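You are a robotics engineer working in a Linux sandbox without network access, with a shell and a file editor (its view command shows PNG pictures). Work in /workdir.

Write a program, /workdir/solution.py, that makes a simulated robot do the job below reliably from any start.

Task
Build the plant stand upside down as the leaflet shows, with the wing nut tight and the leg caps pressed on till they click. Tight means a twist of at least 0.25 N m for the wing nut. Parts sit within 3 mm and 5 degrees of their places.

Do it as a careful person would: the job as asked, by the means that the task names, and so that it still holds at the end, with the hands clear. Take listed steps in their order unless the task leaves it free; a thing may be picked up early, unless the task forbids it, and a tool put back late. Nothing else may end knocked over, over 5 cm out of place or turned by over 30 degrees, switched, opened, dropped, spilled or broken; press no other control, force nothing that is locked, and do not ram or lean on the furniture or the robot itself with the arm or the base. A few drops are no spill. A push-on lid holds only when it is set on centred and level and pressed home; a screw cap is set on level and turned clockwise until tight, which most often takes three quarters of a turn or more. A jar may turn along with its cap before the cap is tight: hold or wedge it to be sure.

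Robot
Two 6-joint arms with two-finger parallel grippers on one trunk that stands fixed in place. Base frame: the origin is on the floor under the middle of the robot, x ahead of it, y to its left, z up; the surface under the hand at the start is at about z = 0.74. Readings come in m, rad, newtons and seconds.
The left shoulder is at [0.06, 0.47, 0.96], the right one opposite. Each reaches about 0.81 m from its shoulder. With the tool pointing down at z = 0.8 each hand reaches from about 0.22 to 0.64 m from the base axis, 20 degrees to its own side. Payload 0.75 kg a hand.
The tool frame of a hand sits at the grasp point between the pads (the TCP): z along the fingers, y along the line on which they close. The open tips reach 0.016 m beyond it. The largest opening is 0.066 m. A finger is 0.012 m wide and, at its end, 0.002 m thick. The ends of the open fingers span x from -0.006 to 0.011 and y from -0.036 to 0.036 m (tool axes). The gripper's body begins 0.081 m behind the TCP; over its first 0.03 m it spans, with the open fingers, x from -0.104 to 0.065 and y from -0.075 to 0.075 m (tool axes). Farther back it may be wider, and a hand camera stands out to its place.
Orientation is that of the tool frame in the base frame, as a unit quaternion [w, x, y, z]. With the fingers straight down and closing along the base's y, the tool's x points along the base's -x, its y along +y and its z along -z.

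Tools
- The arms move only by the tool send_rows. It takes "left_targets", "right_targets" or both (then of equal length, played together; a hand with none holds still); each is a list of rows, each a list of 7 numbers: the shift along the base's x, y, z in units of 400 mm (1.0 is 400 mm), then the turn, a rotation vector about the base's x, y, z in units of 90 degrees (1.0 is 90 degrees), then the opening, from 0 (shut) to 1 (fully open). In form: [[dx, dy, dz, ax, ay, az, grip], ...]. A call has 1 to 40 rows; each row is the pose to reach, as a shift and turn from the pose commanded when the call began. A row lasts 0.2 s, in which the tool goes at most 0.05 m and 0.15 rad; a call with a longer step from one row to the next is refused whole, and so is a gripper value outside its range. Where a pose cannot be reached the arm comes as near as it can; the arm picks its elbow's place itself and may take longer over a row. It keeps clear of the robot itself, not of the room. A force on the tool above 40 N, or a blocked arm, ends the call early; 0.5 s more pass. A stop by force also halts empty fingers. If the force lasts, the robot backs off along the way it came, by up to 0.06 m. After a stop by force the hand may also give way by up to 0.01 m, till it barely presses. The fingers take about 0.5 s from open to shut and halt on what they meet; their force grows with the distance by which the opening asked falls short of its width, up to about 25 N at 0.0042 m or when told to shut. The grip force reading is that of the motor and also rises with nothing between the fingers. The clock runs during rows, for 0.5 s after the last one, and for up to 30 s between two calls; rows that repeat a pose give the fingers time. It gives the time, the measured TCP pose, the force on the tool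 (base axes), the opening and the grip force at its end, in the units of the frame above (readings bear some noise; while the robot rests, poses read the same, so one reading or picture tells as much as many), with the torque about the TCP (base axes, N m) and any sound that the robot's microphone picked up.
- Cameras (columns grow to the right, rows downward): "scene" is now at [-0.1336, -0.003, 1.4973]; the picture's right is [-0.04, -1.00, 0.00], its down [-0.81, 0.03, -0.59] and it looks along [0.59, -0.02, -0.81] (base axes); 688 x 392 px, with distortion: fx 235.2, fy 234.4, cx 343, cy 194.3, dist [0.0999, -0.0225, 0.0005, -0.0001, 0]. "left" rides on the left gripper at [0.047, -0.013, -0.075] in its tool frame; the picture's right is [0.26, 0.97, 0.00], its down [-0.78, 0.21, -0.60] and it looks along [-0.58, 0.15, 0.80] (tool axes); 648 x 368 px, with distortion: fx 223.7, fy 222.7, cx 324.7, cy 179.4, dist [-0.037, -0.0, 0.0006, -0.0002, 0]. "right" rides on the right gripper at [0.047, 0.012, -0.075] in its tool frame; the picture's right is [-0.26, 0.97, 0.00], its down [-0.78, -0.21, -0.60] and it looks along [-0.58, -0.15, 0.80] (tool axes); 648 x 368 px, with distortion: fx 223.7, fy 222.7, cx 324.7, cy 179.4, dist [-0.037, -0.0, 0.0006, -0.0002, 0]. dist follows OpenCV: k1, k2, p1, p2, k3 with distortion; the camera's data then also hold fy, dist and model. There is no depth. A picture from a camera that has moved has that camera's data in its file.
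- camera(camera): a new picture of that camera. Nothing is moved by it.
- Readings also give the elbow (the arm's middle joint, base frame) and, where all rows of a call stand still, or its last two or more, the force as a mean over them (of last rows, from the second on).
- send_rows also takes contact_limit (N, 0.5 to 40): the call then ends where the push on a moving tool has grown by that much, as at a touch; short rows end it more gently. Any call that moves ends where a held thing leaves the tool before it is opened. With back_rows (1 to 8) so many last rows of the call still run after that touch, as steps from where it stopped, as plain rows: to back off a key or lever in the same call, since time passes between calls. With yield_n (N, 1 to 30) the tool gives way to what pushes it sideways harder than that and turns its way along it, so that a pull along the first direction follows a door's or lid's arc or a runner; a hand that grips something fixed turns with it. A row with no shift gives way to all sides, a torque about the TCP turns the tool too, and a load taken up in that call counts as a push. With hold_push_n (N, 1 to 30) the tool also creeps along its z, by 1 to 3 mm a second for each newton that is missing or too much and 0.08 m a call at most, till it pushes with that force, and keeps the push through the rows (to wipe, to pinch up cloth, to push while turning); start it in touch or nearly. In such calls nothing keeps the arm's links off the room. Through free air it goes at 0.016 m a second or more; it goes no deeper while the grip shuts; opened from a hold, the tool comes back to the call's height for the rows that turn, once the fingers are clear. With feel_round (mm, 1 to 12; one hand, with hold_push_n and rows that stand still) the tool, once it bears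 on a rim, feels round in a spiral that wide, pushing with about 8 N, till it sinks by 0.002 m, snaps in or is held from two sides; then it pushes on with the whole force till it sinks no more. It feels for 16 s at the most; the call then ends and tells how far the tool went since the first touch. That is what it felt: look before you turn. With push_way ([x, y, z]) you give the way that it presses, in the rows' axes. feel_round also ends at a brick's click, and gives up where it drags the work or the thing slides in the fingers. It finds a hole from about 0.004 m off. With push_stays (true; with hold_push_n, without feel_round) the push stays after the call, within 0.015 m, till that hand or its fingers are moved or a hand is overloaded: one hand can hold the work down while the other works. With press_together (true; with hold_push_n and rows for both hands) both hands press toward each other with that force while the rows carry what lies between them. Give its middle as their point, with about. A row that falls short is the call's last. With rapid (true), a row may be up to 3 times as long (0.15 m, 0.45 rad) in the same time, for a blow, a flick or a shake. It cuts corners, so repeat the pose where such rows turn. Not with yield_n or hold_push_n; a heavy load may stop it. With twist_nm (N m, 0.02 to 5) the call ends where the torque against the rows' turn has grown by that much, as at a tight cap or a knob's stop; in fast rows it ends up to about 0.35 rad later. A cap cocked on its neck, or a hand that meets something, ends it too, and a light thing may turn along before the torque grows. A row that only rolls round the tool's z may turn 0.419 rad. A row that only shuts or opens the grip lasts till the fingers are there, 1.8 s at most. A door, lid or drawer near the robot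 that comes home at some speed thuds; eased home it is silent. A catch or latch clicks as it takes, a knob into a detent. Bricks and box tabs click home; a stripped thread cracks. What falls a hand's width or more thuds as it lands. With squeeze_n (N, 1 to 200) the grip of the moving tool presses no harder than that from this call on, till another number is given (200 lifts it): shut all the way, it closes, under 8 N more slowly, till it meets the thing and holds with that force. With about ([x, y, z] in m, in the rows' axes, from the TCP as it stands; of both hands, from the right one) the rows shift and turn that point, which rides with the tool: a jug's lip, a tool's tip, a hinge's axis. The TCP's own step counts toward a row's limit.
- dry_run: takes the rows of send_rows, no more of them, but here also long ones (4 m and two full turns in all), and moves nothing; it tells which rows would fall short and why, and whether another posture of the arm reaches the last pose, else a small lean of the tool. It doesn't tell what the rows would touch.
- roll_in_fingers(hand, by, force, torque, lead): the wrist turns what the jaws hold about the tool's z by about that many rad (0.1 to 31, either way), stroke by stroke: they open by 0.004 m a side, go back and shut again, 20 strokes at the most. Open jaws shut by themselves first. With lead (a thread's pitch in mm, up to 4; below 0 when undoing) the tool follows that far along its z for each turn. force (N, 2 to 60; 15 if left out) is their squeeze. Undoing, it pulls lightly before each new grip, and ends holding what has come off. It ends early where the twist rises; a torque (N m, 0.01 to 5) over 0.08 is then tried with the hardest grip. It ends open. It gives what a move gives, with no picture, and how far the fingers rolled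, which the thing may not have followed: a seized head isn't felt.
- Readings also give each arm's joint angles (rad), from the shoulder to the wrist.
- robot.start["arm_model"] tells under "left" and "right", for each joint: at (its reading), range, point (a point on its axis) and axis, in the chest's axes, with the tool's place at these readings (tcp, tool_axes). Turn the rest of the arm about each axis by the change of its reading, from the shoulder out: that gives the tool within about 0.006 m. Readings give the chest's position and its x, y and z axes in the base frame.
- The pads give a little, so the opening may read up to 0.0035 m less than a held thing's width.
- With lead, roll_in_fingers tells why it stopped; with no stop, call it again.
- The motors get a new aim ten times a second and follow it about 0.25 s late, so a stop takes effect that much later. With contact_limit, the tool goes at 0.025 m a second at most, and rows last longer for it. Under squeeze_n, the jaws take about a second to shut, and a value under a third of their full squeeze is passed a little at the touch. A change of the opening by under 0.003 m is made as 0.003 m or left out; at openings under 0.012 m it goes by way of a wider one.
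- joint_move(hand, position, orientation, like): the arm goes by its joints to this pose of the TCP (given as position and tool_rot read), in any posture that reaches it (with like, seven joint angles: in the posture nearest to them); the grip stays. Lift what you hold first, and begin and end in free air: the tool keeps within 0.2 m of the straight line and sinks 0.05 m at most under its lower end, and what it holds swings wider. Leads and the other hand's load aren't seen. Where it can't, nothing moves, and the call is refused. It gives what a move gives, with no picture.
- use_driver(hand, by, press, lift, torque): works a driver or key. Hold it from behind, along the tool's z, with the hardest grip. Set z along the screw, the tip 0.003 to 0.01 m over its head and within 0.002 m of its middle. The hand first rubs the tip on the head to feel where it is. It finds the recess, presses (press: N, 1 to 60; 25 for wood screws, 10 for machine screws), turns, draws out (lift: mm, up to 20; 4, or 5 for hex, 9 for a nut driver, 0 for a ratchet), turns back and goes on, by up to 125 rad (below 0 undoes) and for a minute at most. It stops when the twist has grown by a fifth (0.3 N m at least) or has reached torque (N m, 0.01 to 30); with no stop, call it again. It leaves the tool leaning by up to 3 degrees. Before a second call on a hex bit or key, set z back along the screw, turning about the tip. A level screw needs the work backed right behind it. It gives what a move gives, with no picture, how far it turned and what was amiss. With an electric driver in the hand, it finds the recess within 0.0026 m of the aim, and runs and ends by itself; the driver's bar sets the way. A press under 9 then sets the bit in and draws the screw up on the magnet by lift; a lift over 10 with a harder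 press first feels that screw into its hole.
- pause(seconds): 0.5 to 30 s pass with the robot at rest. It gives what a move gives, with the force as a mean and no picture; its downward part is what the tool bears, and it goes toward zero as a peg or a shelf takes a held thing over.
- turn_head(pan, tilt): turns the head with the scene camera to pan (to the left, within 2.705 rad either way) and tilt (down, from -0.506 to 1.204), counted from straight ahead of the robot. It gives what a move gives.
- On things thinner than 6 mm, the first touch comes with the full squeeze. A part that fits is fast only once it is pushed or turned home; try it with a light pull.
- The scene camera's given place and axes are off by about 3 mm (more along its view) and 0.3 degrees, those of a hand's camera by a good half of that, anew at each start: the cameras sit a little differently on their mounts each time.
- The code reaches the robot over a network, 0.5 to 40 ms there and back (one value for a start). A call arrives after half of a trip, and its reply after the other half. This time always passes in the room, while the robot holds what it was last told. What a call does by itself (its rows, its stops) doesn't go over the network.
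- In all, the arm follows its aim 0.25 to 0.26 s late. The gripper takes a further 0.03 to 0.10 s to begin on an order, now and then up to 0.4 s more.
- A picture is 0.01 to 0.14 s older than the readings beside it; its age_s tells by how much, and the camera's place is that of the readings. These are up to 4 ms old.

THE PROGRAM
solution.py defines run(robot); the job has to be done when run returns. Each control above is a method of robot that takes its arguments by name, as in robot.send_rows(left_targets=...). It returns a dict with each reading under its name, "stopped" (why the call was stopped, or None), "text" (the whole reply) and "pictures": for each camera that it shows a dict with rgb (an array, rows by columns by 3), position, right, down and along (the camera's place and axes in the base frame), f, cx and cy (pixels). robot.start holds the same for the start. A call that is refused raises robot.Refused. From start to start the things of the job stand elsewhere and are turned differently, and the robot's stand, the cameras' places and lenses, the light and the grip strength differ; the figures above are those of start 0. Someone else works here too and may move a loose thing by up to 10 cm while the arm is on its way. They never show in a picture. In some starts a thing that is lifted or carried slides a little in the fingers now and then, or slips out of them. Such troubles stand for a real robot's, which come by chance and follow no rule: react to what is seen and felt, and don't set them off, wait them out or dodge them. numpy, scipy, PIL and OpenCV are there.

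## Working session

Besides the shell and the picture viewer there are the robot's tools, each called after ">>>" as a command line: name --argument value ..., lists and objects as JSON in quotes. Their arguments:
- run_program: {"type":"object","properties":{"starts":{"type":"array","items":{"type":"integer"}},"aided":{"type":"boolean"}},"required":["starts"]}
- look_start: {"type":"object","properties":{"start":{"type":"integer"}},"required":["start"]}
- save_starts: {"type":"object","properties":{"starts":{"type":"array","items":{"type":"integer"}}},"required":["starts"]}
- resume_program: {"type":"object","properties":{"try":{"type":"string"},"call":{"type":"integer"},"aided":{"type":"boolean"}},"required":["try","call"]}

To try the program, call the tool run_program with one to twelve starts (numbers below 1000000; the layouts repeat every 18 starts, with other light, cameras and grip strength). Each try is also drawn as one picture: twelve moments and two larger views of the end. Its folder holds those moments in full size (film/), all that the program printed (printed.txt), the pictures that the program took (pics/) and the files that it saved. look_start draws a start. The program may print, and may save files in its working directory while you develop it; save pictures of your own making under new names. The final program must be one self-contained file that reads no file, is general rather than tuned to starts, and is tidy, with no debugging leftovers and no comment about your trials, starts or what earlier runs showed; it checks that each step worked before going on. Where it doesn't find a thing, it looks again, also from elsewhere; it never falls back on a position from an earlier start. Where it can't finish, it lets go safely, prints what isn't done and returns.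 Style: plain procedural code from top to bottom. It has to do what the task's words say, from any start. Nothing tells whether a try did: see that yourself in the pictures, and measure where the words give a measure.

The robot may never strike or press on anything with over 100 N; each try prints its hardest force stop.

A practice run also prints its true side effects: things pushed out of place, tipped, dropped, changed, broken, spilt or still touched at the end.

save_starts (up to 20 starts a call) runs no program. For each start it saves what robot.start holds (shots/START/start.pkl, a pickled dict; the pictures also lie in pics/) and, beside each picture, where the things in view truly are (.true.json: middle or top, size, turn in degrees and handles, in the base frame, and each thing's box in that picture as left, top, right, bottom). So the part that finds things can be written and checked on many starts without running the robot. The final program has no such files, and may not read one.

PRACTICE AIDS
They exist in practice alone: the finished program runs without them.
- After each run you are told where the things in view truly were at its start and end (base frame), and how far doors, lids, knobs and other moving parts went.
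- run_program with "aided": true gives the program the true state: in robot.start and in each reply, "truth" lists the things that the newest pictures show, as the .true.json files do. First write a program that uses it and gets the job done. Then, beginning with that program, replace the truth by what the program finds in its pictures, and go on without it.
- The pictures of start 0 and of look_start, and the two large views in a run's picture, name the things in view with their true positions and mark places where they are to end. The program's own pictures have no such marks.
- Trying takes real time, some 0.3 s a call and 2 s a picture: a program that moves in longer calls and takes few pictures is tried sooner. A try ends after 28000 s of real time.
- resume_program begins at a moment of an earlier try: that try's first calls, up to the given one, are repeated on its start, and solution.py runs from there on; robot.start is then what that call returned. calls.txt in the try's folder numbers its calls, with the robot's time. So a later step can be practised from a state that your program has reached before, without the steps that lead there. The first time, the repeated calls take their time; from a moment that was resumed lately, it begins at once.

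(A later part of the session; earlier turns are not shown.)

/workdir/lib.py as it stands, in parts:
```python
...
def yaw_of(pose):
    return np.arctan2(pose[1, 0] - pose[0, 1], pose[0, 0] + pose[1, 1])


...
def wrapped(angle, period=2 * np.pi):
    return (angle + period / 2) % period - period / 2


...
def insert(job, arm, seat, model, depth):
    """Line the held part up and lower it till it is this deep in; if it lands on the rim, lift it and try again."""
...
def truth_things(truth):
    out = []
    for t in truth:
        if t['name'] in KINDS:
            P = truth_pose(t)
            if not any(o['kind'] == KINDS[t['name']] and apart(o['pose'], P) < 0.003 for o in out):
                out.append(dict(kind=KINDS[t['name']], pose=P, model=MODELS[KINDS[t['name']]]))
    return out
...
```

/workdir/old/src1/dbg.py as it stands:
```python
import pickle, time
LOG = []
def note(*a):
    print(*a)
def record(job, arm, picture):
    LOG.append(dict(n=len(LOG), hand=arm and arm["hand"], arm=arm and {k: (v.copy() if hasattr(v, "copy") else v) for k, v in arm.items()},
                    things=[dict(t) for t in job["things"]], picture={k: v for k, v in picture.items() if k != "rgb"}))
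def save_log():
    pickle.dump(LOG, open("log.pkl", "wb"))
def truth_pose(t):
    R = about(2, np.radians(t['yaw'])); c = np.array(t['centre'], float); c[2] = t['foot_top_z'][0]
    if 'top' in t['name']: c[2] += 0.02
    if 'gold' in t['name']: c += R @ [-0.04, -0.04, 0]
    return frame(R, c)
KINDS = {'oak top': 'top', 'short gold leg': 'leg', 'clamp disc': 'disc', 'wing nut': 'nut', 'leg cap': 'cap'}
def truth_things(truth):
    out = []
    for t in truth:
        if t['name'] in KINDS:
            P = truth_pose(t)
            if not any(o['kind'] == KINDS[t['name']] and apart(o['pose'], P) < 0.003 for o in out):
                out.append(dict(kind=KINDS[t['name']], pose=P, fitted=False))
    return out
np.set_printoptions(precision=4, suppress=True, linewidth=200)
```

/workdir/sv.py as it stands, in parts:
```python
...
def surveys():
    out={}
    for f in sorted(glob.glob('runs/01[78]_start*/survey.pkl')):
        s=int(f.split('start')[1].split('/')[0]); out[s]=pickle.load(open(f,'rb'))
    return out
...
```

```bash
cd /workdir; head -c 29000 src/p9*.py
```

```text
# ---------------------------------------------------------------- setting a part on the stand
# A seat is a part's pose in the frame of the top. The entry is the height above its seat at
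# which a part first meets the pins, the stud or the post.

DISC_SEAT, NUT_SEAT, CAP_SEAT = PLATE_THICK, PLATE_THICK + HUB_HEIGHT, POST_HEIGHT - 0.0143
ENTRY = dict(leg=PIN_HEIGHT, disc=STUD_HEIGHT - DISC_SEAT, nut=STUD_HEIGHT - NUT_SEAT, cap=POST_HEIGHT - CAP_SEAT)
FOCUS = dict(leg=np.array([0.038, 0.038, 0.0]), disc=np.zeros(3), nut=np.zeros(3), cap=np.zeros(3))


def sight_error(view, model, pose, others, focus):
    """How well a fit in this view would place the focus sideways."""
    points, _, normals = visible_edges(view, model, pose, others)
    slopes = edge_slopes(view, pose, points, normals)
    spread = np.linalg.inv(slopes.T @ slopes + trust(0.005, 0.005, 0.003, 0.02, 0.02, 0.05))
    effect = np.c_[np.eye(3), np.cross(np.eye(3), focus).T][:2]
    return np.sqrt(np.trace(effect @ spread @ effect.T))


def seat_costs(job, arm, kind, seats, grasps):
    """What it costs to bring a part to each seat with each grasp."""
    top = job["top"]
    poses = (top["pose"] @ seats)[:, None] @ grasps
    blocks = [(top["model"]["boxes"], top["pose"]), TRUNK] + job["fixtures"]
    costs = hand_costs(arm, blocks, poses.reshape(-1, 4, 4), WIDTH[kind]).reshape(poses.shape[:2])
    costs[~reachable(arm, shifted(poses, UP * (ENTRY[kind] + 0.018)), 0.01)] = np.inf
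    if kind == "leg":
        view = dict(arm["lens"], blind=finger_mask(arm["lens"], arm["mount"], WIDTH[kind]))
        for k, j in zip(*np.nonzero(np.isfinite(costs))):
            torque = gravity_torque(arm["hand"], backward(arm["hand"], poses[k, j]), burden_of(kind, grasps[j]))[1]
            leg, stand = inverse(grasps[j] @ arm["mount"]), inverse(shifted(poses[k, j], UP * 0.016) @ arm["mount"]) @ top["pose"]
            error = np.hypot(sight_error(view, MODELS[kind], leg, (), FOCUS[kind]),
                             sight_error(view, top["model"], stand, [(MODELS[kind]["solids"], leg)], place_of(seats[k], FOCUS[kind])))
            costs[k, j] += error / 0.0004 + 1.2 * max(0, torque - SHOULDER_STRENGTH + 0.4)
            note("   option", j % 4, round(PITCHES[j // 4], 2), "torque", round(torque, 1), "sight", mm(error), round(costs[k, j], 2)) if VERBOSE else 0  #D
    return costs


def misfit(kind, place, pose):
    """Shift and turn of a part's focus away from its place."""
    focus = frame(np.eye(3), FOCUS[kind])
    return difference(place @ focus, pose @ focus)


def sight_seat(job, arm, seat, model):
    """Where the held part belongs, as the hand camera sees it now. Round parts may keep their turn."""
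    view, kind = hand_view(job, arm), arm["load"]["kind"]
    if not check_hold(job, arm, view):
        raise Setback("the %s does not sit well in the fingers" % kind)
    place = see_again(job, view, job["top"], model) @ seat
    return place @ upright(0, 0, 0, yaw_of(inverse(place) @ held_pose(arm))) if kind in ("disc", "nut") else place


def align(job, arm, seat, model, offset):
    """Steer the held part to just above its entry; gives its place."""
    kind = arm["load"]["kind"]
    arm["burden"] = burden_of(kind, inverse(arm["hold"]))
    for look in range(8):
        place = shifted(sight_seat(job, arm, seat, model), offset)
        above = shifted(place, UP * (ENTRY[kind] + 0.004))
        error = misfit(kind, above, held_pose(arm))
        note("  align", look, mm(error)) if VERBOSE else 0  #D
        if np.linalg.norm(error * (1, 1, 0.12, 0.012, 0.012, 0.05 if kind == "leg" else 0.015)) < 0.0006 + 0.0001 * look:
            note("  aligned", look, mm(error), "call", job["calls"])  #D
            return place
        goal, focus = above @ inverse(arm["hold"]), place_of(arm["hold"], FOCUS[kind])
        if error[2] < -0.002:
            settle(job, arm, shifted(tool_pose(arm), -UP * error[2]), focus)
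        settle(job, arm, goal, focus, 0.0005)
    raise Setback("the %s cannot be lined up with its place" % kind)


def bear_down(job, arm, goal, focus, push):
    """Move toward a goal while pushing down with this force."""
    mass, centre = burden_of(arm["load"]["kind"], inverse(arm["hold"]))
    arm["burden"] = (mass - push / 9.81, centre)
    steer(job, arm, goal, focus, free=False)


def sink(job, arm, place, height, hardest):
    """Lower the held part to this height over its place; where it sticks, push a little harder."""
    goal, focus, push = place @ inverse(arm["hold"]), place_of(arm["hold"], FOCUS[arm["load"]["kind"]]), 0
    now = (place_of(tool_pose(arm), focus) - place_of(goal, focus))[2]
    trace = []  #D
    while now > height + 0.0007 and push <= hardest:
        bear_down(job, arm, shifted(goal, UP * max(now - 0.003, height - 0.0015)), focus, push)
        before, now = now, (place_of(tool_pose(arm), focus) - place_of(goal, focus))[2]
        trace.append("%d:%.1f" % (push, 1000 * now))  #D
        push = 0 if before - now > 0.0012 else push + 3
    note("  sink", *trace)  #D


def insert(job, arm, seat, model, depth):
    """Line the held part up and lower it till it is this deep in; if it lands on the rim, lift it and try again."""
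    kind = arm["load"]["kind"]
    for trial in range(5):
        offset = 0.0007 * about(2, 2.1 * trial)[:, 0] * (trial > 1)
        place = align(job, arm, seat, model, offset)
        sink(job, arm, place, ENTRY[kind] - depth - 0.002, 6)
        place = sight_seat(job, arm, seat, model)
        error = misfit(kind, place, held_pose(arm))
        note("  in", mm(error))  #D
        if error[2] < ENTRY[kind] - depth and np.hypot(*error[:2]) < 0.0035 and np.hypot(*error[3:5]) < 0.06:
            return place
    raise Setback("the %s does not go on" % kind)


def bring(job, arm, kind, seats, grasps, more_costs=0):
    """Fetch a part and carry it over one of these seats, which is returned."""
    costs = seat_costs(job, arm, kind, seats, grasps) + more_costs
    grasp = fetch(job, arm, kind, grasps, costs.min(0), job["top"]["pose"] @ seats[0])
    seat = seats[costs[:, grasp].argmin()]
    goal = shifted(job["top"]["pose"] @ seat, UP * (ENTRY[kind] + 0.017)) @ inverse(arm["hold"])
    note(" bring", arm["hand"], kind, "cost", round(costs[:, grasp].min(), 2), "torque", round(gravity_torque(arm["hand"], backward(arm["hand"], goal), arm["burden"])[1], 1), "r", round(np.linalg.norm((goal[:3, 3] - SHOULDER[arm["hand"]])[:2]), 3))  #D
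    if kind != "leg" or apart(held_pose(arm), job["top"]["pose"] @ seat) > 0.015:
        travel(job, arm, goal)
    return seat


def build_in(job, thing, seat):
    job["things"] = [other for other in job["things"] if other is not thing]
    job["top"]["model"] = joined_model(job["top"]["model"], placed_model(thing["model"], seat))
    job["built"].append((thing["kind"], seat))


def inspect(job, arm, thing, seat):
    """Look how far the part that was let go is from its seat."""
    view, kind = hand_view(job, arm), thing["kind"]
    stand = see_again(job, view, job["top"])
    fit = max((fit_resting(job, view, thing, pose, 2) for pose in (stand @ seat, thing["pose"])), key=merit)
    note(" inspect", kind, fit["count"], round(fit["share"], 2), mm(misfit(kind, stand @ seat, fit["pose"])), "call", job["calls"])  #D
    if not convincing(fit):
        thing["dropped"] = True
        lose(thing)
        raise Setback("the %s is not in its place" % kind)
    thing["pose"] = fit["pose"]
    return misfit(kind, stand @ seat, fit["pose"])


def confirm(job, arm, thing, seat):
    error = inspect(job, arm, thing, seat)
    if np.abs(error[:3]).max() > 0.0022 or np.hypot(*error[3:5]) > 0.045:
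        raise Setback("the %s is not right down" % thing["kind"])
    build_in(job, thing, seat)


# ---------------------------------------------------------------- getting ready

def get_bearings(job):
    """Find the table and all parts, and calibrate both arms."""
    if job["table"] is None or job["top"]["pose"] is None:
        view = scene_view(job)
        find_table(job, view)
        find_fixtures(job, view)
        find_things(job, view, ("top", "leg", "disc"))
    find_missing(job, ["top"])
    for hand in HANDS:
        if not job[hand]["calibrated"]:
            calibrate_arm(job, job[hand])
    find_missing(job, list(PATCHES))


def share_out(top_pose):
    """Hand, seat and reach for each corner: two to an arm, the farther one first."""
    reach = {hand: [np.linalg.norm(((top_pose @ seat)[:3, 3] - SHOULDER[hand])[:2]) for seat in SEATS] for hand in HANDS}
    order = np.argsort(np.subtract(reach["left"], reach["right"]))
    return [(hand, SEATS[k], reach[hand][k]) for hand, corners in zip(HANDS, (order[:2], order[2:]))
            for k in sorted(corners, key=lambda k: -reach[hand][k])]


def site_cost(job, pose, spare):
    """The longest reach to a corner, if the top is on the table and the left hand can stand upright over the stud."""
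    over_stud = frame(pointing_down(0), pose[:3, 3] + UP * 0.065)
    wrist = backward("left", over_stud)[2] - job["left"]["offsets"][2]
    if wrist < JOINT_LOW[2] + 0.04 + 10 * spare or inside_table(job, apply(pose, box_corners(MODELS["top"]["boxes"][0]))).min() < spare - 0.025:
        return np.inf
    return max(0.53, *[reach for _, _, reach in share_out(pose)])


def swept(way):
    """The room that the top takes along a way through these poses."""
    return [surroundings(nudged(start, difference(start, end) * share), TOP_HALF)
            for start, end in zip(way, way[1:]) for share in np.linspace(0, 1, 2 + int(apart(start, end) / 0.025 + abs(difference(start, end)[5]) / 0.12))]


def in_the_way(job, way):
    things = [thing for thing in job["things"] if thing is not job["top"] and thing["pose"] is not None and thing["pose"][2, 3] < TABLE + 0.015]
    points = np.array([apply(thing["pose"], np.resize(thing["model"]["points"], MODELS["leg"]["points"].shape)) for thing in things])
    return [thing for thing, gap in zip(things, clearance(swept(way), points)) if gap < (0.01 if thing["kind"] == "leg" else 0.022)] if things else []


def best_way(job, immovable):
    """A straight or angled way for the top to a good site, with few things to clear off; None if it may stay."""
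    start = job["top"]["pose"]
    skew = (yaw_of(start) + np.pi / 4) % (np.pi / 2) - np.pi / 4
    turns = [0] if abs(skew) < 0.2 or job["built"] else [0, -skew]
    sites = [upright(x, y, start[2, 3], yaw_of(start) + turn) for x in np.arange(0.35, 0.52, 0.01) for y in np.arange(-0.04, 0.15, 0.01) for turn in turns]
    costs = np.array([site_cost(job, site, 0.012) + 0.05 * apart(site, start) + 0.02 * abs(difference(site, start)[5]) for site in sites])
    best = site_cost(job, start, 0) - (0.06 if job["built"] else 0.018), None
    for k in np.argsort(costs)[:80]:
        shift = (sites[k] - start)[:3, 3]
        for bends in ([], [shifted(start, shift * (1, 0, 0))], [shifted(start, shift * (0, 1, 0))]):
            way, cost = [start] + bends + [sites[k]], costs[k] + 0.002 * len(bends)
            if cost < best[0]:
                cost += sum(np.inf if any(thing is other for other in immovable) else 0.008 for thing in in_the_way(job, way))
                best = min(best, (cost, way), key=lambda option: option[0])
    if np.isinf(best[0]):
        raise Setback("the way for the top cannot be cleared")
    return best[1]


def place_top(job):
    """Draw the top by its stud to where both arms can work on it."""
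    top, immovable = job["top"], []
    for _ in range(10):
        find_missing(job, ["top"])
        way = best_way(job, immovable)
        if way is None:
            return
        blockers = in_the_way(job, way)
        note("site", way[-1][:2, 3], len(way), round(site_cost(job, way[-1], 0.012), 3), "now", round(site_cost(job, top["pose"], 0), 3), [thing["kind"] for thing in blockers])  #D
        if blockers:
            if not any(put_aside(job, thing, swept(way) + [surroundings(way[-1], TOP_HALF + 0.04)]) for thing in blockers):
                immovable += blockers[:1]
            continue
        costs = [pick_costs(job, job[hand], top, GRASPS["top"])
                 + sum(hand_costs(job[hand], obstacles(job, [top]), pose @ GRASPS["top"], WIDTH["top"]) for pose in way[1:]) for hand in HANDS]
        if np.isinf(costs).all():
            clear_round(job, nearer_arm(job, top["pose"][:3, 3]), top)
            continue
        which, grasp = np.unravel_index(np.argmin(costs), np.shape(costs))
        arm = job[HANDS[which]]
        take_hold(job, arm, top, GRASPS["top"][grasp])
        for pose in way[1:]:
            slide(job, arm, pose)
        let_go(job, arm)
        see_again(job, hand_view(job, arm), top)
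    raise Setback("the top does not stay in its place")


def gather_legs(job):
    """While the top is still bare, draw in the legs that the growing stand would put out of reach."""
    for _ in range(6):
        take_stock(job, ["top", "leg"])
        blocks = obstacles(job) + [(MODELS["leg"]["boxes"], job["top"]["pose"] @ seat) for seat in SEATS]
        legs = [(owner(job, leg), leg) for leg in loose(job, "leg") if is_by_stand(job, leg, 0.12)]
        legs = [(arm, leg) for arm, leg in legs if np.isinf(pick_costs(job, arm, leg, GRASPS["leg"], blocks)).all()]
        if not legs:
            return
        if not put_aside(job, legs[0][1], by_stand(job)):
            clear_round(job, *legs[0])


def share_caps(job):
    """Give the left arm two caps while the bare top can serve to pass them over."""
    left, grasps = job["left"], GRASPS["cap"][np.abs(GRASPS["cap"][:, 2, 2]) > 0.999]
    for _ in range(8):
        take_stock(job, ["top", "cap"])
        caps = sorted(loose(job, "cap"), key=lambda cap: reach_to(left, cap))[:2]
        far = [cap for cap in caps if pick_costs(job, left, cap, GRASPS["cap"]).min() > 0.8 and reach_to(left, cap) > 0.55]
        near = [cap for cap in caps if reach_to(left, cap) > 0.55 or is_by_stand(job, cap, 0.05)]
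        if far:
            if not relocate(job, job["right"], far[0], left, GRASPS["cap"][np.abs(GRASPS["cap"][:, 2, 2]) > 0.98]):
                make_ready(job, job["right"], far[0], grasps)
        elif near:
            if not relocate(job, left, near[0], left, grasps, by_stand(job, 0.04)):
                make_ready(job, left, near[0], grasps)
        else:
            return
    raise Setback("the caps cannot be shared out")


# ---------------------------------------------------------------- the steps of the leaflet

def next_corner(job, kind):
    """The arm and the leg's seat at the next corner that lacks a part of this kind."""
    done = [seat for built, seat in job["built"] if built == kind]
    return next((job[hand], seat) for hand, seat, _ in share_out(job["top"]["pose"]) if all(apart(seat, other) > 0.01 for other in done))


def fit_leg(job):
    place_top(job)
    arm, seat = next_corner(job, "leg")
    bring(job, arm, "leg", seat[None], GRASPS["leg"])
    leg = arm["load"]
    sink(job, arm, insert(job, arm, seat, None, 0.003), 0, 6)
    let_go(job, arm)
    confirm(job, arm, leg, seat)


def fit_disc(job):
    place_top(job)
    arm, grasps = job["left"], GRASPS["disc"][np.abs(GRASPS["disc"][:, 2, 2]) > 0.95]
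    seat = bring(job, arm, "disc", upright(0, 0, DISC_SEAT, ALL_ROUND), grasps)
    disc = arm["load"]
    sink(job, arm, insert(job, arm, seat, None, 0.004), 0, 6)
    let_go(job, arm)
    confirm(job, arm, disc, upright(0, 0, DISC_SEAT))


def roll(job, arm, angle):
    """Turn the wrist alone to this angle. The nut shifts a little in the fingers, which may stop the call."""
    try:
        send_aims(job, arm, [np.r_[arm["aim"][:5], angle]])
    except Setback as setback:
        note("  roll", setback, arm["opening"])  #D
        if arm["opening"] < 0.012:
            raise


def start_nut(job, arm):
    """Set the nut on the stud, give it nearly a turn, and try with a light pull whether the thread has taken."""
    seats = upright(0, 0, NUT_SEAT, np.arange(48) * np.pi / 24)
    rolls = backward("left", (job["top"]["pose"] @ seats)[:, None] @ SCREWING_GRASPS)[..., 5] - arm["offsets"][5]
    seat = bring(job, arm, "nut", seats, SCREWING_GRASPS, np.abs(rolls + 2.7))
    for trial in range(4):
        sink(job, arm, align(job, arm, seat, None, 0.0007 * about(2, 2.1 * trial)[:, 0] * (trial > 0)), ENTRY["nut"] - 0.001, 3)
        arm["burden"] = (-0.25, TIP)
        follow(job, arm, [true_joints(arm)], free=False)
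        for _ in range(3):
            if arm["joints"][5] < 2.7:
                roll(job, arm, 2.9)
        height, arm["burden"] = tool_pose(arm)[2, 3], (0.25, TIP)
        steer(job, arm, shifted(tool_pose(arm), UP * 0.003), TIP, free=False)
        note("  pull", mm(tool_pose(arm)[2, 3] - height), "op", arm["opening"])  #D
        if not holding(arm) and arm["opening"] < 0.012:
            raise Setback("the nut has slipped")
        if tool_pose(arm)[2, 3] < height + 0.0025:
            arm["load"].update(pose=levelled(held_pose(arm), TABLE + TOP_THICK + STUD_HEIGHT - 0.001), threaded=True)
            arm.update(load=None, burden=NO_BURDEN)
            follow(job, arm, [true_joints(arm)], free=False)
            return
        raise_load(job, arm, 0.006)
        roll(job, arm, -2.7)
    raise Setback("the thread does not take")


def sight_nut(job, arm, nut):
    """The nut's pose on the stud and its height over its seat."""
    view = hand_view(job, arm)
    stand, back = see_again(job, view, job["top"]), inverse(view["pose"])
    prior, others = trust(0.0003, 0.0003, 0.002, 0.005, 0.005, 0.3), neighbours(job, view, nut)
    for height in [(inverse(job["top"]["pose"]) @ nut["pose"])[2, 3], *np.linspace(NUT_SEAT + 0.002, STUD_HEIGHT, 3)]:
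        trials = sweep(view, nut["model"], stand @ upright(0, 0, np.clip(height, NUT_SEAT, STUD_HEIGHT)), 0.003, ALL_ROUND / 2)[:3]
        fit = max((refine(view, nut["model"], back @ stand @ upright(0, 0, height + more, yaw_of(inverse(stand) @ trial)), prior, others)
                   for trial in trials for more in (0.001, -0.002)), key=merit)
        note("  nut", fit["count"], round(fit["share"], 2), mm((inverse(stand) @ view["pose"] @ fit["pose"])[:3, 3] - UP * NUT_SEAT), end=" ")  #D
        if convincing(fit):
            on_stand = inverse(stand) @ view["pose"] @ fit["pose"]
            nut.update(pose=job["top"]["pose"] @ on_stand, threaded=True)
            return stand @ on_stand, on_stand[2, 3] - NUT_SEAT
    nut.update(threaded=False, dropped=True)
    lose(nut)
    raise Setback("the nut is not to be seen on the stud")


def look_at_stud(job, arm, nut):
    """A nut that was lost near the stud may well sit on it."""
    if nut["pose"] is None:
        nut["pose"] = job["top"]["pose"] @ upright(0, 0, STUD_HEIGHT, job["chance"].random() * np.pi)
    set_opening(job, arm, FULL_OPENING)
    travel(job, arm, backed(min(nut["pose"] @ SCREWING_GRASPS, key=lambda pose: abs(backward("left", pose)[5])), 0.02))
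    try:
        sight_nut(job, arm, nut)
    except Setback:
        if nut["pose"] is not None:
            raise


def fit_nut(job):
    """Run the nut down in half turns, the last ones in small steps, till the wrist feels it tight."""
    arm, nut = job["left"], next(thing for thing in job["things"] if thing["kind"] == "nut")
    find_missing(job, ["top"])
    if nut["threaded"] or (nut["pose"] is None and np.linalg.norm((nut["last place"] - job["top"]["pose"][:3, 3])[:2]) < 0.02):
        look_at_stud(job, arm, nut)
    if not nut["threaded"]:
        place_top(job)
        start_nut(job, arm)
    for _ in range(24):
        set_opening(job, arm, FULL_OPENING)
        if arm["joints"][5] > 0:
            roll(job, arm, -0.5)
        seen, height = sight_nut(job, arm, nut)
        goals = seen @ SCREWING_GRASPS
        rolls = backward("left", goals)[:, 5] - arm["offsets"][5]
        first = np.argmin(rolls + 10 * (rolls < -2.9))
        goal = shifted(goals[first], UP * 0.002)
        roll(job, arm, rolls[first])
        if np.linalg.norm((goal - tool_pose(arm))[:3, 3]) > 0.008:
            glide(job, arm, goal)
        settle(job, arm, goal, TIP * (0, 0, 1), 0.0007)
        set_opening(job, arm, 0)
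        note("q5", round(arm["joints"][5], 2), "op", arm["opening"], end=" ")  #D
        while arm["opening"] < 0.026 and arm["aim"][5] < 2.85 and arm["twist"] < 0.5:
            roll(job, arm, min(2.9, arm["aim"][5] + (np.clip((0.53 - arm["twist"]) / 1.6, 0.05, 0.3) if height < 0.002 else 6)))
            note("%.2f/%.2f/%.1f" % (arm["joints"][5], arm["twist"], 1000 * arm["opening"]), end=" ") if arm["twist"] > 0.14 or height > 0.002 else 0  #D
        note()  #D
        if arm["twist"] >= 0.5:
            follow(job, arm, [true_joints(arm)], free=False)
            set_opening(job, arm, FULL_OPENING)
            if sight_nut(job, arm, nut)[1] < 0.0015:
                glide(job, arm, backed(tool_pose(arm), HOVER))
                build_in(job, nut, inverse(job["top"]["pose"]) @ nut["pose"])
                return
    raise Setback("the nut does not get tight")


def press(job, arm, pushes):
    """Push straight down, harder and harder, till the click is heard."""
    for push in pushes:
        if "snap" not in job["heard"]:
            arm["burden"] = (-push / 9.81, TIP)
            steer(job, arm, shifted(tool_pose(arm), -UP * 0.002), TIP, free=False)
            note("  press", push, mm(place_of(tool_pose(arm), TIP)), arm["force"], job["heard"])  #D


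def press_with_tips(job, arm, cap):
    """Press a cap that sits loose on its post with the shut fingertips."""
    goal = cap["pose"] @ upright(0, 0, CAP_HEIGHT) @ frame(inverse(cap["pose"])[:3, :3] @ tool_pose(arm)[:3, :3], np.zeros(3)) @ frame(np.eye(3), -TIP)
    set_opening(job, arm, 0.008)
    glide(job, arm, shifted(goal, UP * 0.005))
    settle(job, arm, shifted(goal, UP * 0.005))
    press(job, arm, (3, 3, 6, 10, 15, 20, 24, 28, 32))
    arm["burden"] = NO_BURDEN
    glide(job, arm, backed(tool_pose(arm), HOVER))


def fit_cap(job):
    find_missing(job, ["top"])
    arm, corner = next_corner(job, "cap")
    model = joined_model(job["top"]["model"], dict(placed_model(MODELS["leg"], corner), solids=[], boxes=[]))
    seat = bring(job, arm, "cap", corner @ upright(0, 0, CAP_SEAT, QUARTERS), GRASPS["cap"])
    cap, job["heard"] = arm["load"], ""
    try:
        sink(job, arm, insert(job, arm, seat, model, 0.004), 0, 3)
        press(job, arm, (10, 15, 20, 24, 28))
        let_go(job, arm)
        if "snap" not in job["heard"]:
            inspect(job, arm, cap, seat)
            press_with_tips(job, arm, cap)
    except Setback:
        if "snap" not in job["heard"]:
            raise
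        arm["load"] = None
    error = inspect(job, arm, cap, seat) if "snap" not in job["heard"] else np.zeros(6)
    note("  cap", mm(inspect(job, arm, cap, seat)))  #D
    if np.abs(error[:3]).max() > 0.001:
        raise Setback("the cap has not clicked")
    build_in(job, cap, seat)


# ---------------------------------------------------------------- the whole job

def put_back(job, arm):
    """Set down what the hand holds, on a free spot if there is one."""
    thing = arm["load"]
    if thing is job["top"] or held_pose(arm)[2, 3] < TABLE + 0.004:
        return let_go(job, arm)
    raise_load(job, arm, 0.015)
    thing["pose"] = held_pose(arm)
    grasps = GRASPS[thing["kind"]]
    nearest = min(grasps, key=lambda grasp: np.linalg.norm(difference(grasp, inverse(arm["hold"]))[3:]))
    plan = choose_spot(job, arm, thing, np.array([inverse(arm["hold"]), nearest]), np.array([0, 2]), np.eye(4), arm, grasps[:0], by_stand(job))
    if plan and not arm["stuck"]:
        arm["stuck"] = True
        set_down(job, arm, plan[1])
    else:
        sink(job, arm, shifted(held_pose(arm), UP * (TABLE - held_pose(arm)[2, 3])), 0, 6)
        let_go(job, arm)
        thing["dropped"] = True
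    arm["stuck"] = False


def on_stud(job, pose):
    top = job["top"]["pose"]
    return top is not None and np.linalg.norm((pose - top)[:2, 3]) < 0.005 and tilt_of(pose) < 0.1


def look_below(job, arm):
    """What has slipped out may lie right below the fingers, on its seat even; if not, it has to be looked for."""
    thing, pose = arm["load"], held_pose(arm)
    thing.update(dropped=thing is not job["top"], pose=pose)
    lose(thing)
    arm.update(load=None, burden=NO_BURDEN, stuck=False)
    open_and_leave(job, arm)
    view = hand_view(job, arm)
    fit = max((fit_resting(job, view, thing, shifted(pose, -UP * fall), 3) for fall in np.arange(0, 0.04, 0.006)), key=merit)
    note("  below", fit["count"], round(fit["share"], 2), mm(difference(pose, fit["pose"])))  #D
    if convincing(fit) and (thing["kind"] != "cap" or fit["pose"][2, 3] > TABLE + POST_HEIGHT):
        thing["pose"] = at_rest(job, thing, fit["pose"])
        thing["threaded"] = thing["kind"] == "nut" and on_stud(job, fit["pose"])


def free_hands(job):
    """After a setback: set down what is still held, and note what has slipped out."""
    for hand in HANDS:
        arm = job[hand]
        if arm["load"] and holding(arm):
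            put_back(job, arm)
        elif arm["load"]:
            look_below(job, arm)
        elif arm["grip"] == 0:
            arm["burden"] = NO_BURDEN
            open_and_leave(job, arm)


def attempt(job, step):
    """Take a step up to eight times; gives what stood in its way the last time, or None."""
    trouble = None
    for _ in range(8):
        note("==", step.__name__, "call", job["calls"], "t", round(time.process_time())); keep_state(job, step)  #D
        try:
            free_hands(job)
            step(job)
            return None
        except Setback as setback:
            trouble = setback
            note("SETBACK", setback, "call", job["calls"]); TROUBLES.append("%s %d: %s" % (step.__name__, job["calls"], setback))  #D
    return trouble


def withdraw(job):
    free_hands(job)
    for hand in HANDS:
        park(job, job[hand])


def begin(robot):
    kinds = ["top"] + 4 * ["leg"] + ["disc", "nut"] + 4 * ["cap"]
    things = [{"kind": kind, "model": MODELS[kind], "pose": None, "last place": np.array([0.4, 0.0, TABLE]),
               "seen before": False, "zone": [], "dropped": False, "threaded": False} for kind in kinds]
    job = dict(robot=robot, things=things, top=things[0], built=[], table=None, fixtures=[], heard="", chance=np.random.default_rng(0))
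    for hand in HANDS:
        job[hand] = dict(hand=hand, offsets=np.zeros(6), bias=np.zeros((2, 6)), mount=CAMERA_MOUNT[hand], calibrated=False,
                         parked=False, stuck=False, grip=1.0, width=0.0, load=None, hold=None, burden=NO_BURDEN)
    take_readings(job, robot.start)
    for hand in HANDS:
        calibrate_mount(job[hand], robot.start["pictures"][hand])
        take_charge(job, job[hand])
    return job


STEPS = ([("finding the parts", get_bearings), ("placing the top", place_top), ("gathering the legs", gather_legs),
          ("sharing out the caps", share_caps)]
         + 4 * [("a leg", fit_leg)] + [("the disc", fit_disc), ("the wing nut", fit_nut)] + 4 * [("a cap", fit_cap)])


def run(robot):
    job = begin(robot)
    robot.turn_head(pan=0.0, tilt=0.95)
    job["calls"] += 1  #D
    for k, (_, step) in enumerate(STEPS):
        trouble = attempt(job, step)
        if trouble:
            print("Stopped, because %s. Not done: %s." % (trouble, ", ".join(name for name, _ in STEPS[k:])))
            break
    else:
        print("The stand is built.")
    attempt(job, withdraw)
```

```bash
cd /workdir; tail -c +29001 src/p9*.py; cat src/dbg.py src/xrun.py; cat fake.py; cat off.py; cat rep.py
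```

```text
import pickle, time
LOG, LAGS, VERBOSE = [], [], False
TROUBLES, NOTES = [], [None]
def note(*a, **k):
    print(*a, **k, file=NOTES[0], flush=True)
def keep_state(job, step):
    if NOTES[0]:
        st = {k: v for k, v in job.items() if k != "robot"}
        st["things"] = [light(t) for t in job["things"]]; st["top"] = None
        for h in HANDS:
            a = job[h]
            st[h] = dict(a, lens={k: v for k, v in a["lens"].items() if k in ("focal", "centre", "dist")}, load=next((i for i, t in enumerate(job["things"]) if t is a["load"]), None))
        pickle.dump((step.__name__, st), open("state_%04d.pkl" % job["calls"], "wb"))
def revive(robot, st):
    job = dict(st, robot=robot)
    job["things"] = [dict(t, model=MODELS[t["kind"]]) for t in st["things"]]; job["top"] = job["things"][0]
    for kind, seat in job["built"]: job["top"]["model"] = joined_model(job["top"]["model"], placed_model(MODELS[kind], seat))
    for h in HANDS:
        job[h] = dict(st[h], load=None if st[h]["load"] is None else job["things"][st[h]["load"]], lens=dict(st[h]["lens"], blind=np.zeros((368, 648), bool)))
    return job
def mm(x): return (np.array(x)*1000).round(1)
def light(t): return {k: v for k, v in t.items() if k != "model"}
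def record(job, arm, picture):
    a = arm and {k: (light(v) if k == "load" and v else v) for k, v in arm.items() if k != "lens"}
    LOG.append(dict(n=len(LOG), call=job.get("calls"), hand=arm and arm["hand"], arm=a, things=[light(t) for t in job["things"]], built=list(job.get("built", [])),
                    table=job.get("table"), fixtures=job["fixtures"], picture={k: v for k, v in picture.items() if k != "rgb"}))
    job["calls"] = job.get("calls", -1) + 1
def save_log():
    pickle.dump(LOG, open("log.pkl", "wb")); pickle.dump(LAGS, open("lags.pkl", "wb"))
def truth_pose(t):
    R = about(2, np.radians(t['yaw'])); c = np.array(t['centre'], float); c[2] = t['foot_top_z'][0]
    if 'top' in t['name']: c[2] += 0.02
    if 'gold' in t['name']: c += R @ [-0.04, -0.04, 0]
    return frame(R, c)
KINDS = {'oak top': 'top', 'short gold leg': 'leg', 'clamp disc': 'disc', 'wing nut': 'nut', 'leg cap': 'cap'}
def truth_things(truth):
    out = []
    for t in truth:
        if t['name'] in KINDS:
            P = truth_pose(t)
            if not any(o['kind'] == KINDS[t['name']] and apart(o['pose'], P) < 0.003 for o in out):
                out.append(dict(kind=KINDS[t['name']], pose=P, model=MODELS[KINDS[t['name']]]))
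    return out
np.set_printoptions(precision=4, suppress=True, linewidth=200)

_run = run
def run(robot):
    NOTES[0] = open("notes.txt", "w")
    try:
        _run(robot)
    finally:
        save_log(); print(len(TROUBLES), "setbacks")
"""Planner check without the robot: perfect tracking and perfect sight."""
import sys,time,lib,traceback
from lib import *
from sv import surveys
from plan import plot
S=surveys()
class Robot:
    class Refused(Exception): pass
    def turn_head(self,**k): pass
def setup(s):
    d=S[s]; st=pickle.load(open(f'shots/{s%18}/start.pkl','rb'))
    robot=Robot(); robot.start=st
    lib.take_charge=lambda job,arm: arm.update(aim=arm['joints'])
    lib.note=lambda *a,**k: None
    job=begin(robot); v=make_view(d['picture']); find_table(job,v); find_fixtures(job,v)
    T=truth_things(d['start']+d['truth'])
    for t in job['things']:
        c=[u for u in T if u['kind']==t['kind']]
        if c: t['pose']=c[0]['pose']; T=[u for u in T if u is not c[0]]
        else: t['pose']=upright(0.3,-0.5,0.74); print('missing',t['kind'])
    def follow(job,arm,track,pace=0,free=True):
        q=np.vstack([true_joints(arm),np.array(track)])
        if arm['load'] and arm['burden'][0]>0.3 and free:
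            back=np.minimum(np.diff(q[:,1]),0)@overloaded(arm['hand'],q[:-1],arm['burden'])
            if back<-0.012: print('   HEAVY BACK',round(back,3))
        arm['joints']=q[-1].copy(); job['calls']+=1
        if not free and arm['load'] and arm['burden'][0]<-0.9: job['heard']+='snap'
    def set_opening(job,arm,o):
        arm['grip']=min(1,o/.066); arm['opening']=min(o,.066) if o else arm['width']-0.001
    lib.follow=follow; lib.set_opening=set_opening
    lib.hand_view=lambda job,arm: None; lib.watch=lambda *a: None; lib.scene_view=lambda *a,**k: None
    lib.see_again=lambda job,view,thing,model=None: thing['pose']
    lib.check_hold=lambda job,arm,view: True
    lib.inspect=lambda *a: np.zeros(6)
    lib.confirm=lambda job,arm,thing,seat,model=None: build_in(job,thing,seat)
    def nut(job):
        arm=job['left']; seats = upright(0, 0, NUT_SEAT, np.arange(48) * np.pi / 24)
        rolls = backward("left", (job["top"]["pose"] @ seats)[:, None] @ SCREWING_GRASPS)[..., 5]
        seat = bring(job, arm, "nut", seats, SCREWING_GRASPS, np.abs(rolls + 2.7)); n=arm['load']; let_go(job,arm); build_in(job,n,seat)
    def note(*a,**k):
        if str(a[0]).strip() in KEEP: print(*a,**k)
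    lib.note=note
    return job,nut
KEEP=('relocate','drag','SETBACK','site','bring','tight way')
if __name__=='__main__':
    for s in map(int,sys.argv[1:]):
        print('#',s); t0=time.time(); job,nut=setup(s)
        for name,step in STEPS[1:]:
            try: (nut if step is fit_nut else step)(job)
            except Setback as e: print('FAILED',name,e,[f.name for f in traceback.extract_tb(e.__traceback__)]); lib.NOTES[0]=1; pickle.dump({k:v for k,v in job.items() if k!='robot'},open(f'v/fail{s}.pkl','wb')); cv2.imwrite(f'v/fail{s}.png',plot(job,f'{s} {e}')); break
        print('time',round(time.time()-t0),'calls',job['calls'])
from lib import *
from mont import mont, loadpics
import glob, json
def load(run):
    run=glob.glob(f'runs/{run}*')[0]
    L=pickle.load(open(f'{run}/log.pkl','rb'))
    F=[f for f in sorted(glob.glob(f'{run}/pics/*.png'),key=lambda f:int(f.split('/')[-1].split('_')[0])) if not f.split('/')[-1].startswith('000_')]
    if len(F)!=len(L): print('count',len(F),len(L))
    for e,f in zip(L,F): e['file']=f
    return L
def at(L,call): return min(L,key=lambda e:abs(e['call']+1-call))
def restore(e):
    p=dict(e['picture']); p['rgb']=cv2.imread(e['file'])[...,::-1].copy()
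    things=[dict(t,model=MODELS[t['kind']]) for t in e['things']]
    job=dict(things=things,fixtures=e['fixtures'],table=e['table'],built=e['built'],left=dict(load=None),right=dict(load=None),top=things[0])
    for kind,seat in e['built']: job['top']['model']=joined_model(job['top']['model'],placed_model(MODELS[kind],seat))
    if e['arm'] is None:
        v=make_view(p); v['rgb']=p['rgb']; return job,None,v
    arm=dict(e['arm']); job[arm['hand']]=arm
    if arm['load']: arm['load']=min([t for t in things if t['kind']==arm['load']['kind'] and t['pose'] is not None],key=lambda t:np.abs(t['pose']-arm['load']['pose']).sum())
    v=make_view(p,tool_pose(arm)@arm['mount']); v['blind']=finger_mask(v,arm['mount'],arm['opening']); v['rgb']=p['rgb']; arm['lens']=make_view(p)
    return job,arm,v
def draw(v,items,s=2,gamma=0.7):
    im=cv2.resize((255*(v['rgb'][...,::-1]/255.)**gamma).astype(np.uint8),None,fx=s,fy=s,interpolation=cv2.INTER_CUBIC)
    for model,pose,others in items:
        P,uv,n=visible_edges(v,model,pose,others)
        if len(P)==0: continue
        o,st=nearest_edges(v,uv,n,1)
        for p,a,b in zip(uv,o,st):
            cv2.circle(im,(int((p[0]+.5)*s*16-8),int((p[1]+.5)*s*16-8)),14,(0,255,0) if abs(a)<1 and b>0.06 else (0,0,255),-1,cv2.LINE_AA,4)
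    return im
def show(e,s=2,gamma=0.7,fit=True):
    """all known things as fitted"""
    job,arm,v=restore(e); back=inverse(v['pose']); items=[]
    for t in job['things']:
        if arm and arm['load'] is t:
            f=refine(v,t['model'],inverse(arm['mount'])@arm['hold'],trust(.003,.003,.003,.05,.05,.03))
            items.append((t['model'],f['pose'] if fit else inverse(arm['mount'])@arm['hold'],()))
        elif t['pose'] is not None:
            items.append((t['model'],back@(fit_resting(job,v,t,t['pose'])['pose'] if fit else t['pose']),neighbours(job,v,t)))
    im=draw(v,items,s,gamma); cv2.putText(im,str(e['call']+1),(5,20),0,0.7,(0,255,255),2); return im
"""short report of a batch: python rep.py 022"""
import sys,glob,re
for d in sorted(glob.glob(f'runs/{sys.argv[1]}_start*'),key=lambda d:int(d.split('start')[1])):
    N=open(d+'/notes.txt').read().splitlines(); out=[]; step=''
    for l in N:
        if l.startswith('== ') or ' == ' in l: step=l.split('== ')[1].split()[0]
        if 'SETBACK' in l:
            t=re.sub(r'(the|commanded|pose|is now|measured one|stopped in row \d+ \(\w+ hand\):|\(the readings.*?\);)\s*','',l.split('SETBACK ')[1]); out.append(step.replace('fit_','')+': '+t[:70])
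    print(d.split('start')[1],'|',' ; '.join(out[:int(sys.argv[2]) if len(sys.argv)>2 else 7]),'(%d)'%len(out))
```

```bash
cd /workdir; cat sv.py plan.py; cat > v/l.py <<'E'
import sys; sys.path.insert(0,'.')
from lib import *
from sv import surveys
S=surveys()
for s in sorted(S):
    d=S[s]; T=truth_things(d['start']+d['truth'])
    t=[u for u in T if u['kind']=='top'][0]['pose']
    print(s,s%18,t[:2,3].round(3),round(np.degrees(wrapped(yaw_of(t),np.pi/2))))
E
python v/l.py; grep -E "site|slid|hold top|SETBACK|took" runs/022_start79/notes.txt | head -60
```

```text
import pickle,glob,numpy as np,cv2
def surveys():
    out={}
    for f in sorted(glob.glob('runs/01[78]_start*/survey.pkl')):
        s=int(f.split('start')[1].split('/')[0]); out[s]=pickle.load(open(f,'rb'))
    return out
if __name__=='__main__':
    S=surveys()
    ims=[]
    for s,d in S.items():
        im=np.array(d['picture']['rgb'])[..., ::-1].copy()
        cv2.putText(im,str(s),(5,20),0,0.7,(0,0,255),2); ims.append(im)
    print(len(ims), d.keys(), {k:v for k,v in d['picture'].items() if k!='rgb'})
    for k in range(3):
        cv2.imwrite(f'v/sv{k}.png',np.vstack([np.hstack(ims[6*k+2*r:6*k+2*r+2]) for r in range(3)]))
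from lib import *
def plot(job,title='',extra=()):
    S=560; im=np.full((int(.85*S),int(1.44*S),3),255,np.uint8)
    def px(P): return np.c_[(0.72-P[:,1])*S,(0.85-P[:,0])*S].astype(np.int32)
    g=GROUND.reshape(-1,3); g=g[(inside_table(job,g)>0)&(g[:,0]<0.849)]; q=px(g); q[:,0]=np.clip(q[:,0],0,im.shape[1]-1)
    for d in ((0,0),(0,-1),(-1,0),(-1,-1)): im[q[:,1]+d[0],q[:,0]+d[1]]=(215,240,215)
    for boxes,pose in job['fixtures']+[TRUNK]: cv2.polylines(im,[cv2.convexHull(px(apply(pose,box_corners(boxes[0]))))],True,(150,150,150))
    for t in job['things']:
        if t['pose'] is None: continue
        for b in t['model']['boxes']: cv2.polylines(im,[cv2.convexHull(px(apply(t['pose'],box_corners(b))))],True,dict(top=(0,90,160),leg=(0,170,200),disc=(80,80,80),nut=(255,0,0),cap=(0,0,0))[t['kind']])
    for h in HANDS:
        for r in (0.01,0.3,0.5,0.6): cv2.circle(im,tuple(map(int,px(SHOULDER[h][None])[0])),int(r*S),(255,200,200))
    for P in extra:
        for p in px(P): cv2.circle(im,tuple(map(int,p)),1,(0,0,255),-1)
    cv2.putText(im,title,(5,20),0,0.6,(0,0,255),1)
    return im
18 0 [ 0.486 -0.124] 17
19 1 [ 0.465 -0.134] -3
20 2 [ 0.533 -0.041] 3
21 3 [ 0.479 -0.057] -9
22 4 [ 0.472 -0.12 ] 4
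23 5 [0.41  0.075] 0
24 6 [0.39  0.008] 0
25 7 [0.449 0.046] -35
26 8 [0.4   0.032] 4
27 9 [ 0.451 -0.098] -4
28 10 [ 0.474 -0.06 ] -13
29 11 [ 0.479 -0.01 ] -1
30 12 [0.537 0.084] -10
31 13 [0.42  0.034] -10
32 14 [ 0.496 -0.085] -2
33 15 [0.462 0.034] 5
34 16 [0.381 0.032] 3
35 17 [ 0.407 -0.125] 11
site [0.36 0.  ] 2 0.545 now 0.654 []
 took left top [0.447 0.049 0.76 ] lean 0.0 op 0.0091 [ 0.4 -0.   0.3] call 82
  slid 1 3.0 steps 6 lag [-2.7 -8.6  7.9 -3.1  2.9  0.6] [ 4.5 -4.6 -0.1]
  hold top 23 0.31 [  0.8  -0.4  -2.9  17.5  57.5 -30.3]
site [0.36 0.  ] 2 0.545 now inf []
 took left top [0.363 0.    0.76 ] lean 0.01 op 0.0091 [-0.2 -0.1 -1.3] call 98
  slid 1 2.1 steps 3 lag [-6.3  2.9 -7.  -6.  -1.3 -0.5] [0.1 3.6 0.6]
  hold top 26 0.35 [  0.5  -0.2  -1.2  11.   47.2 -36.8]
site [0.36 0.  ] 2 0.545 now inf []
 took left top [0.362 0.002 0.76 ] lean 0.0 op 0.0091 [-0.3  0.   0. ] call 111
  slid 1 2.5 steps 3 lag [-6.7  2.2 -5.6 -8.4  3.1 -5.7] [-2.4  4.5 -5.8]
  hold top 25 0.33 [ -0.4   0.7  -1.1  20.7  28.8 -33.5]
site [0.36 0.  ] 2 0.545 now inf []
 took left top [0.361 0.003 0.76 ] lean 0.0 op 0.0091 [ 0.1 -0.3  1.1] call 124
  slid 1 1.5 steps 3 lag [-5.1  2.5 -4.3 -2.2 -1.6 -0. ] [ 3.4 -2.9  0.4]
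  hold top 25 0.33 [ -0.1   0.4  -1.6  18.2  41.8 -37.3]
site [0.36 0.  ] 2 0.545 now inf []
 took left top [0.36  0.003 0.76 ] lean 0.0 op 0.0091 [ 0.8 -0.   0.1] call 138
  slid 1 1.3 steps 3 lag [ -0.9   7.4 -15.8  -6.9   4.5  -2.4] [ 0.2 -0.2  1.6]
  hold top 24 0.33 [ -0.4   0.6  -1.3  18.9  49.5 -31.5]
site [0.36 0.  ] 2 0.545 now inf []
 took left top [0.359 0.003 0.76 ] lean 0.0 op 0.0091 [-1.   0.5 -2. ] call 152
  slid 1 1.3 steps 3 lag [-1.7  2.6 -4.4 -5.2 -4.6  7.6] [-3.   7.  -1.9]
  hold top 27 0.34 [ -0.6   0.8  -1.7  23.   55.5 -39.1]
site [0.36 0.  ] 2 0.545 now inf []
 took left top [0.359 0.003 0.76 ] lean 0.0 op 0.0091 [ 0.6  0.2 -0.3] call 165
  slid 1 1.3 steps 3 lag [ -3.3  -3.1   4.8  -2.2 -11.2   1.5] [-0.1  1.1  3.8]
  hold top 28 0.38 [ -0.6   1.   -1.3  38.3  40.6 -35.2]
site [0.36 0.  ] 2 0.545 now inf []
 took left top [0.359 0.003 0.76 ] lean 0.0 op 0.0091 [ 0.4  0.1 -0.2] call 180
  slid 1 0.9 steps 3 lag [-2.2 -2.1  1.2 -4.7 -8.8 -0.2] [-4.7  7.2 -0.5]
  hold top 27 0.36 [ -0.7   1.1  -1.6  35.   36.5 -40.5]
site [0.36 0.  ] 2 0.545 now inf []
 took left top [0.36  0.002 0.76 ] lean 0.0 op 0.0091 [-0.3 -0.3 -1.5] call 196
  slid 1 0.3 steps 3 lag [-0.3 -0.2  0.3 -2.8  2.5  4.5] [ 2.6 -3.1 -0.1]
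  hold top 29 0.38 [ 0.4  0.1 -2.8 46.  40.3 -5. ]
site [0.36 0.  ] 2 0.545 now inf []
 took left top [0.36  0.001 0.76 ] lean 0.0 op 0.0091 [-0.4  0.3  0.8] call 211
  slid 1 0.5 steps 3 lag [-0.9 -1.8  5.  -3.1 -6.5 -0.3] [-2.5  4.1  0.1]
  hold top 25 0.33 [-0.2  0.5 -3.  14.  48.5 -7.6]
SETBACK the top does not stay in its place call 219
site [0.36 0.  ] 2 0.545 now inf []
 took left top [0.359 0.001 0.76 ] lean 0.0 op 0.0091 [0.2 0.2 1.7] call 224
  slid 1 0.6 steps 2 lag [-2.2 -4.3  9.3  2.4 -7.5 -3.9] [-0.5  0.6  1.2]
  hold top 26 0.34 [ -0.3   0.8  -3.3  25.1  47.6 -15.1]
site [0.36 0.  ] 2 0.545 now inf []
 took left top [0.359 0.002 0.76 ] lean 0.0 op 0.0091 [-0.5 -0.1  0.3] call 238
  slid 1 1.2 steps 2 lag [-1.7  2.2 -4.1  1.9 -0.8 -1.4] [-2.5  3.5  0. ]
  hold top 26 0.35 [  0.7  -0.3  -3.1  19.7  48.1 -12.7]
site [0.36 0.  ] 2 0.545 now inf []
 took left top [0.359 0.001 0.76 ] lean 0.0 op 0.0091 [-0.1 -0.2  0.3] call 253
  slid 1 1.4 steps 2 lag [  0.2   5.7 -12.2  -3.2   9.3   2.7] [ 5.4 -7.6  1.8]
  hold top 28 0.35 [ 0.8 -0.3 -3.1 67.4 49.7 40.4]
site [0.36 0.  ] 2 0.545 now inf []
 took left top [0.36  0.001 0.76 ] lean 0.01 op 0.0091 [-1.9 -0.1 -1.8] call 268
  slid 1 1.0 steps 2 lag [-0.7  0.2  0.4 -0.  -4.8 -1.4] [-3.9  5.9 -0.6]
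  hold top 24 0.31 [ -0.1   0.4  -2.2  27.6  49.6 -11.1]
site [0.36 0.  ] 2 0.545 now inf []
 took left top [0.359 0.002 0.76 ] lean 0.0 op 0.0091 [-0.2 -0.4 -0.2] call 280
  slid 1 0.9 steps 2 lag [ 0.9  0.8 -1.9 -0.6 -6.4  2.5] [-1.6  2.8  0.2]
```

```bash
cd /workdir; grep -h "hold top" runs/022_start*/notes.txt | grep -v "^$" | awk '{print $3,$4}' | sort | uniq -c | sort -k3 | awk '{printf "%s:%s/%s ",$1,$2,$3}' | head -c 1500; echo; grep -n -B12 -A12 " tip " runs/022_start78/notes.txt | cut -c1-170 | head -90; grep -n -i "stop" runs/022_start81/notes.txt | cut -c1-250
```

```text
1:21/0.29 1:22/0.29 1:22/0.31 2:23/0.31 2:24/0.31 1:30/0.32 2:24/0.32 1:28/0.33 2:24/0.33 8:25/0.33 1:25/0.34 1:27/0.34 2:26/0.34 2:30/0.34 3:31/0.34 3:32/0.34 3:33/0.34 1:28/0.35 1:35/0.35 2:26/0.35 2:32/0.35 3:33/0.35 1:34/0.36 2:27/0.36 2:35/0.36 5:33/0.36 9:32/0.36 1:32/0.37 1:35/0.37 2:33/0.37 2:34/0.37 1:28/0.38 1:29/0.38 1:33/0.38 2:34/0.38 1:36/0.39 1:36/0.4 1:37/0.41 1:40/0.41 1:38/0.43 1:74/0.89 1:67/0.91 1:71/0.92 1:68/0.96 
73-  sink 0:14.9 0:10.8 0:8.6 0:5.1 0:4.3 3:1.8 0:2.9 3:1.7 0:1.5 3:1.5 6:1.5
74- inspect disc 110 0.87 [  0.7   0.    0.2 -10.3   2.5 -20.1] call 256
75-== fit_nut call 256 t 18
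76- took left nut [0.398 0.372 0.74 ] lean 0.0 op 0.0178 [-0.1 -0.1 -1.7] call 262
77- bring left nut cost 0.7 torque 5.7 r 0.569
78-TEXT stopped in row 6 (left hand): the held thing left the tool; the commanded pose is now the measured one
79-SETBACK the left arm was stopped: stopped in row 6 (left hand): the held thing left the tool; the commanded pose is now the measured one call 266
80-== fit_nut call 266 t 19
81-  below 38 0.27 [  4.9  -3.1 -29.2  98.5  -8.1   2.9]
82-  found nut [0.411 0.356 0.754] 22 tilt 1.97 106 0.91
83- relocate left cap to [0.456 0.484 0.74 ]
84- took left cap [0.455 0.344 0.74 ] lean 0.0 op 0.0221 [ 0.5  0.5 -0.3] call 278
85: tip left nut to [0.433 0.344 0.745]
86- took left nut [0.413 0.354 0.754] lean 0.84 op 0.05 [ 0.1 -0.7 -0.6] call 295
87-  found nut [0.443 0.356 0.698] -88 tilt 0.16 98 0.75
88- relocate left cap to [0.456 0.568 0.74 ]
89- took left cap [0.456 0.485 0.74 ] lean 0.0 op 0.0221 [0.4 0.  0. ] call 314
90-SETBACK the nut cannot be reached call 324
91-== fit_nut call 324 t 23
92-SETBACK the nut cannot be reached call 324
93-== fit_nut call 324 t 23
94-SETBACK the nut cannot be reached call 324
95-== fit_nut call 324 t 23
96-SETBACK the nut cannot be reached call 324
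97-== fit_nut call 324 t 24
110:TEXT stopped in row 11 (left hand): the force on the tool passed its limit at 46 N (the readings are from after the stop); the commanded pose is now the measured one
111:  roll the left arm was stopped: stopped in row 11 (left hand): the force on the tool passed its limit at 46 N (the readings are from after the stop); the commanded pose is now the measured one 0.0597
```

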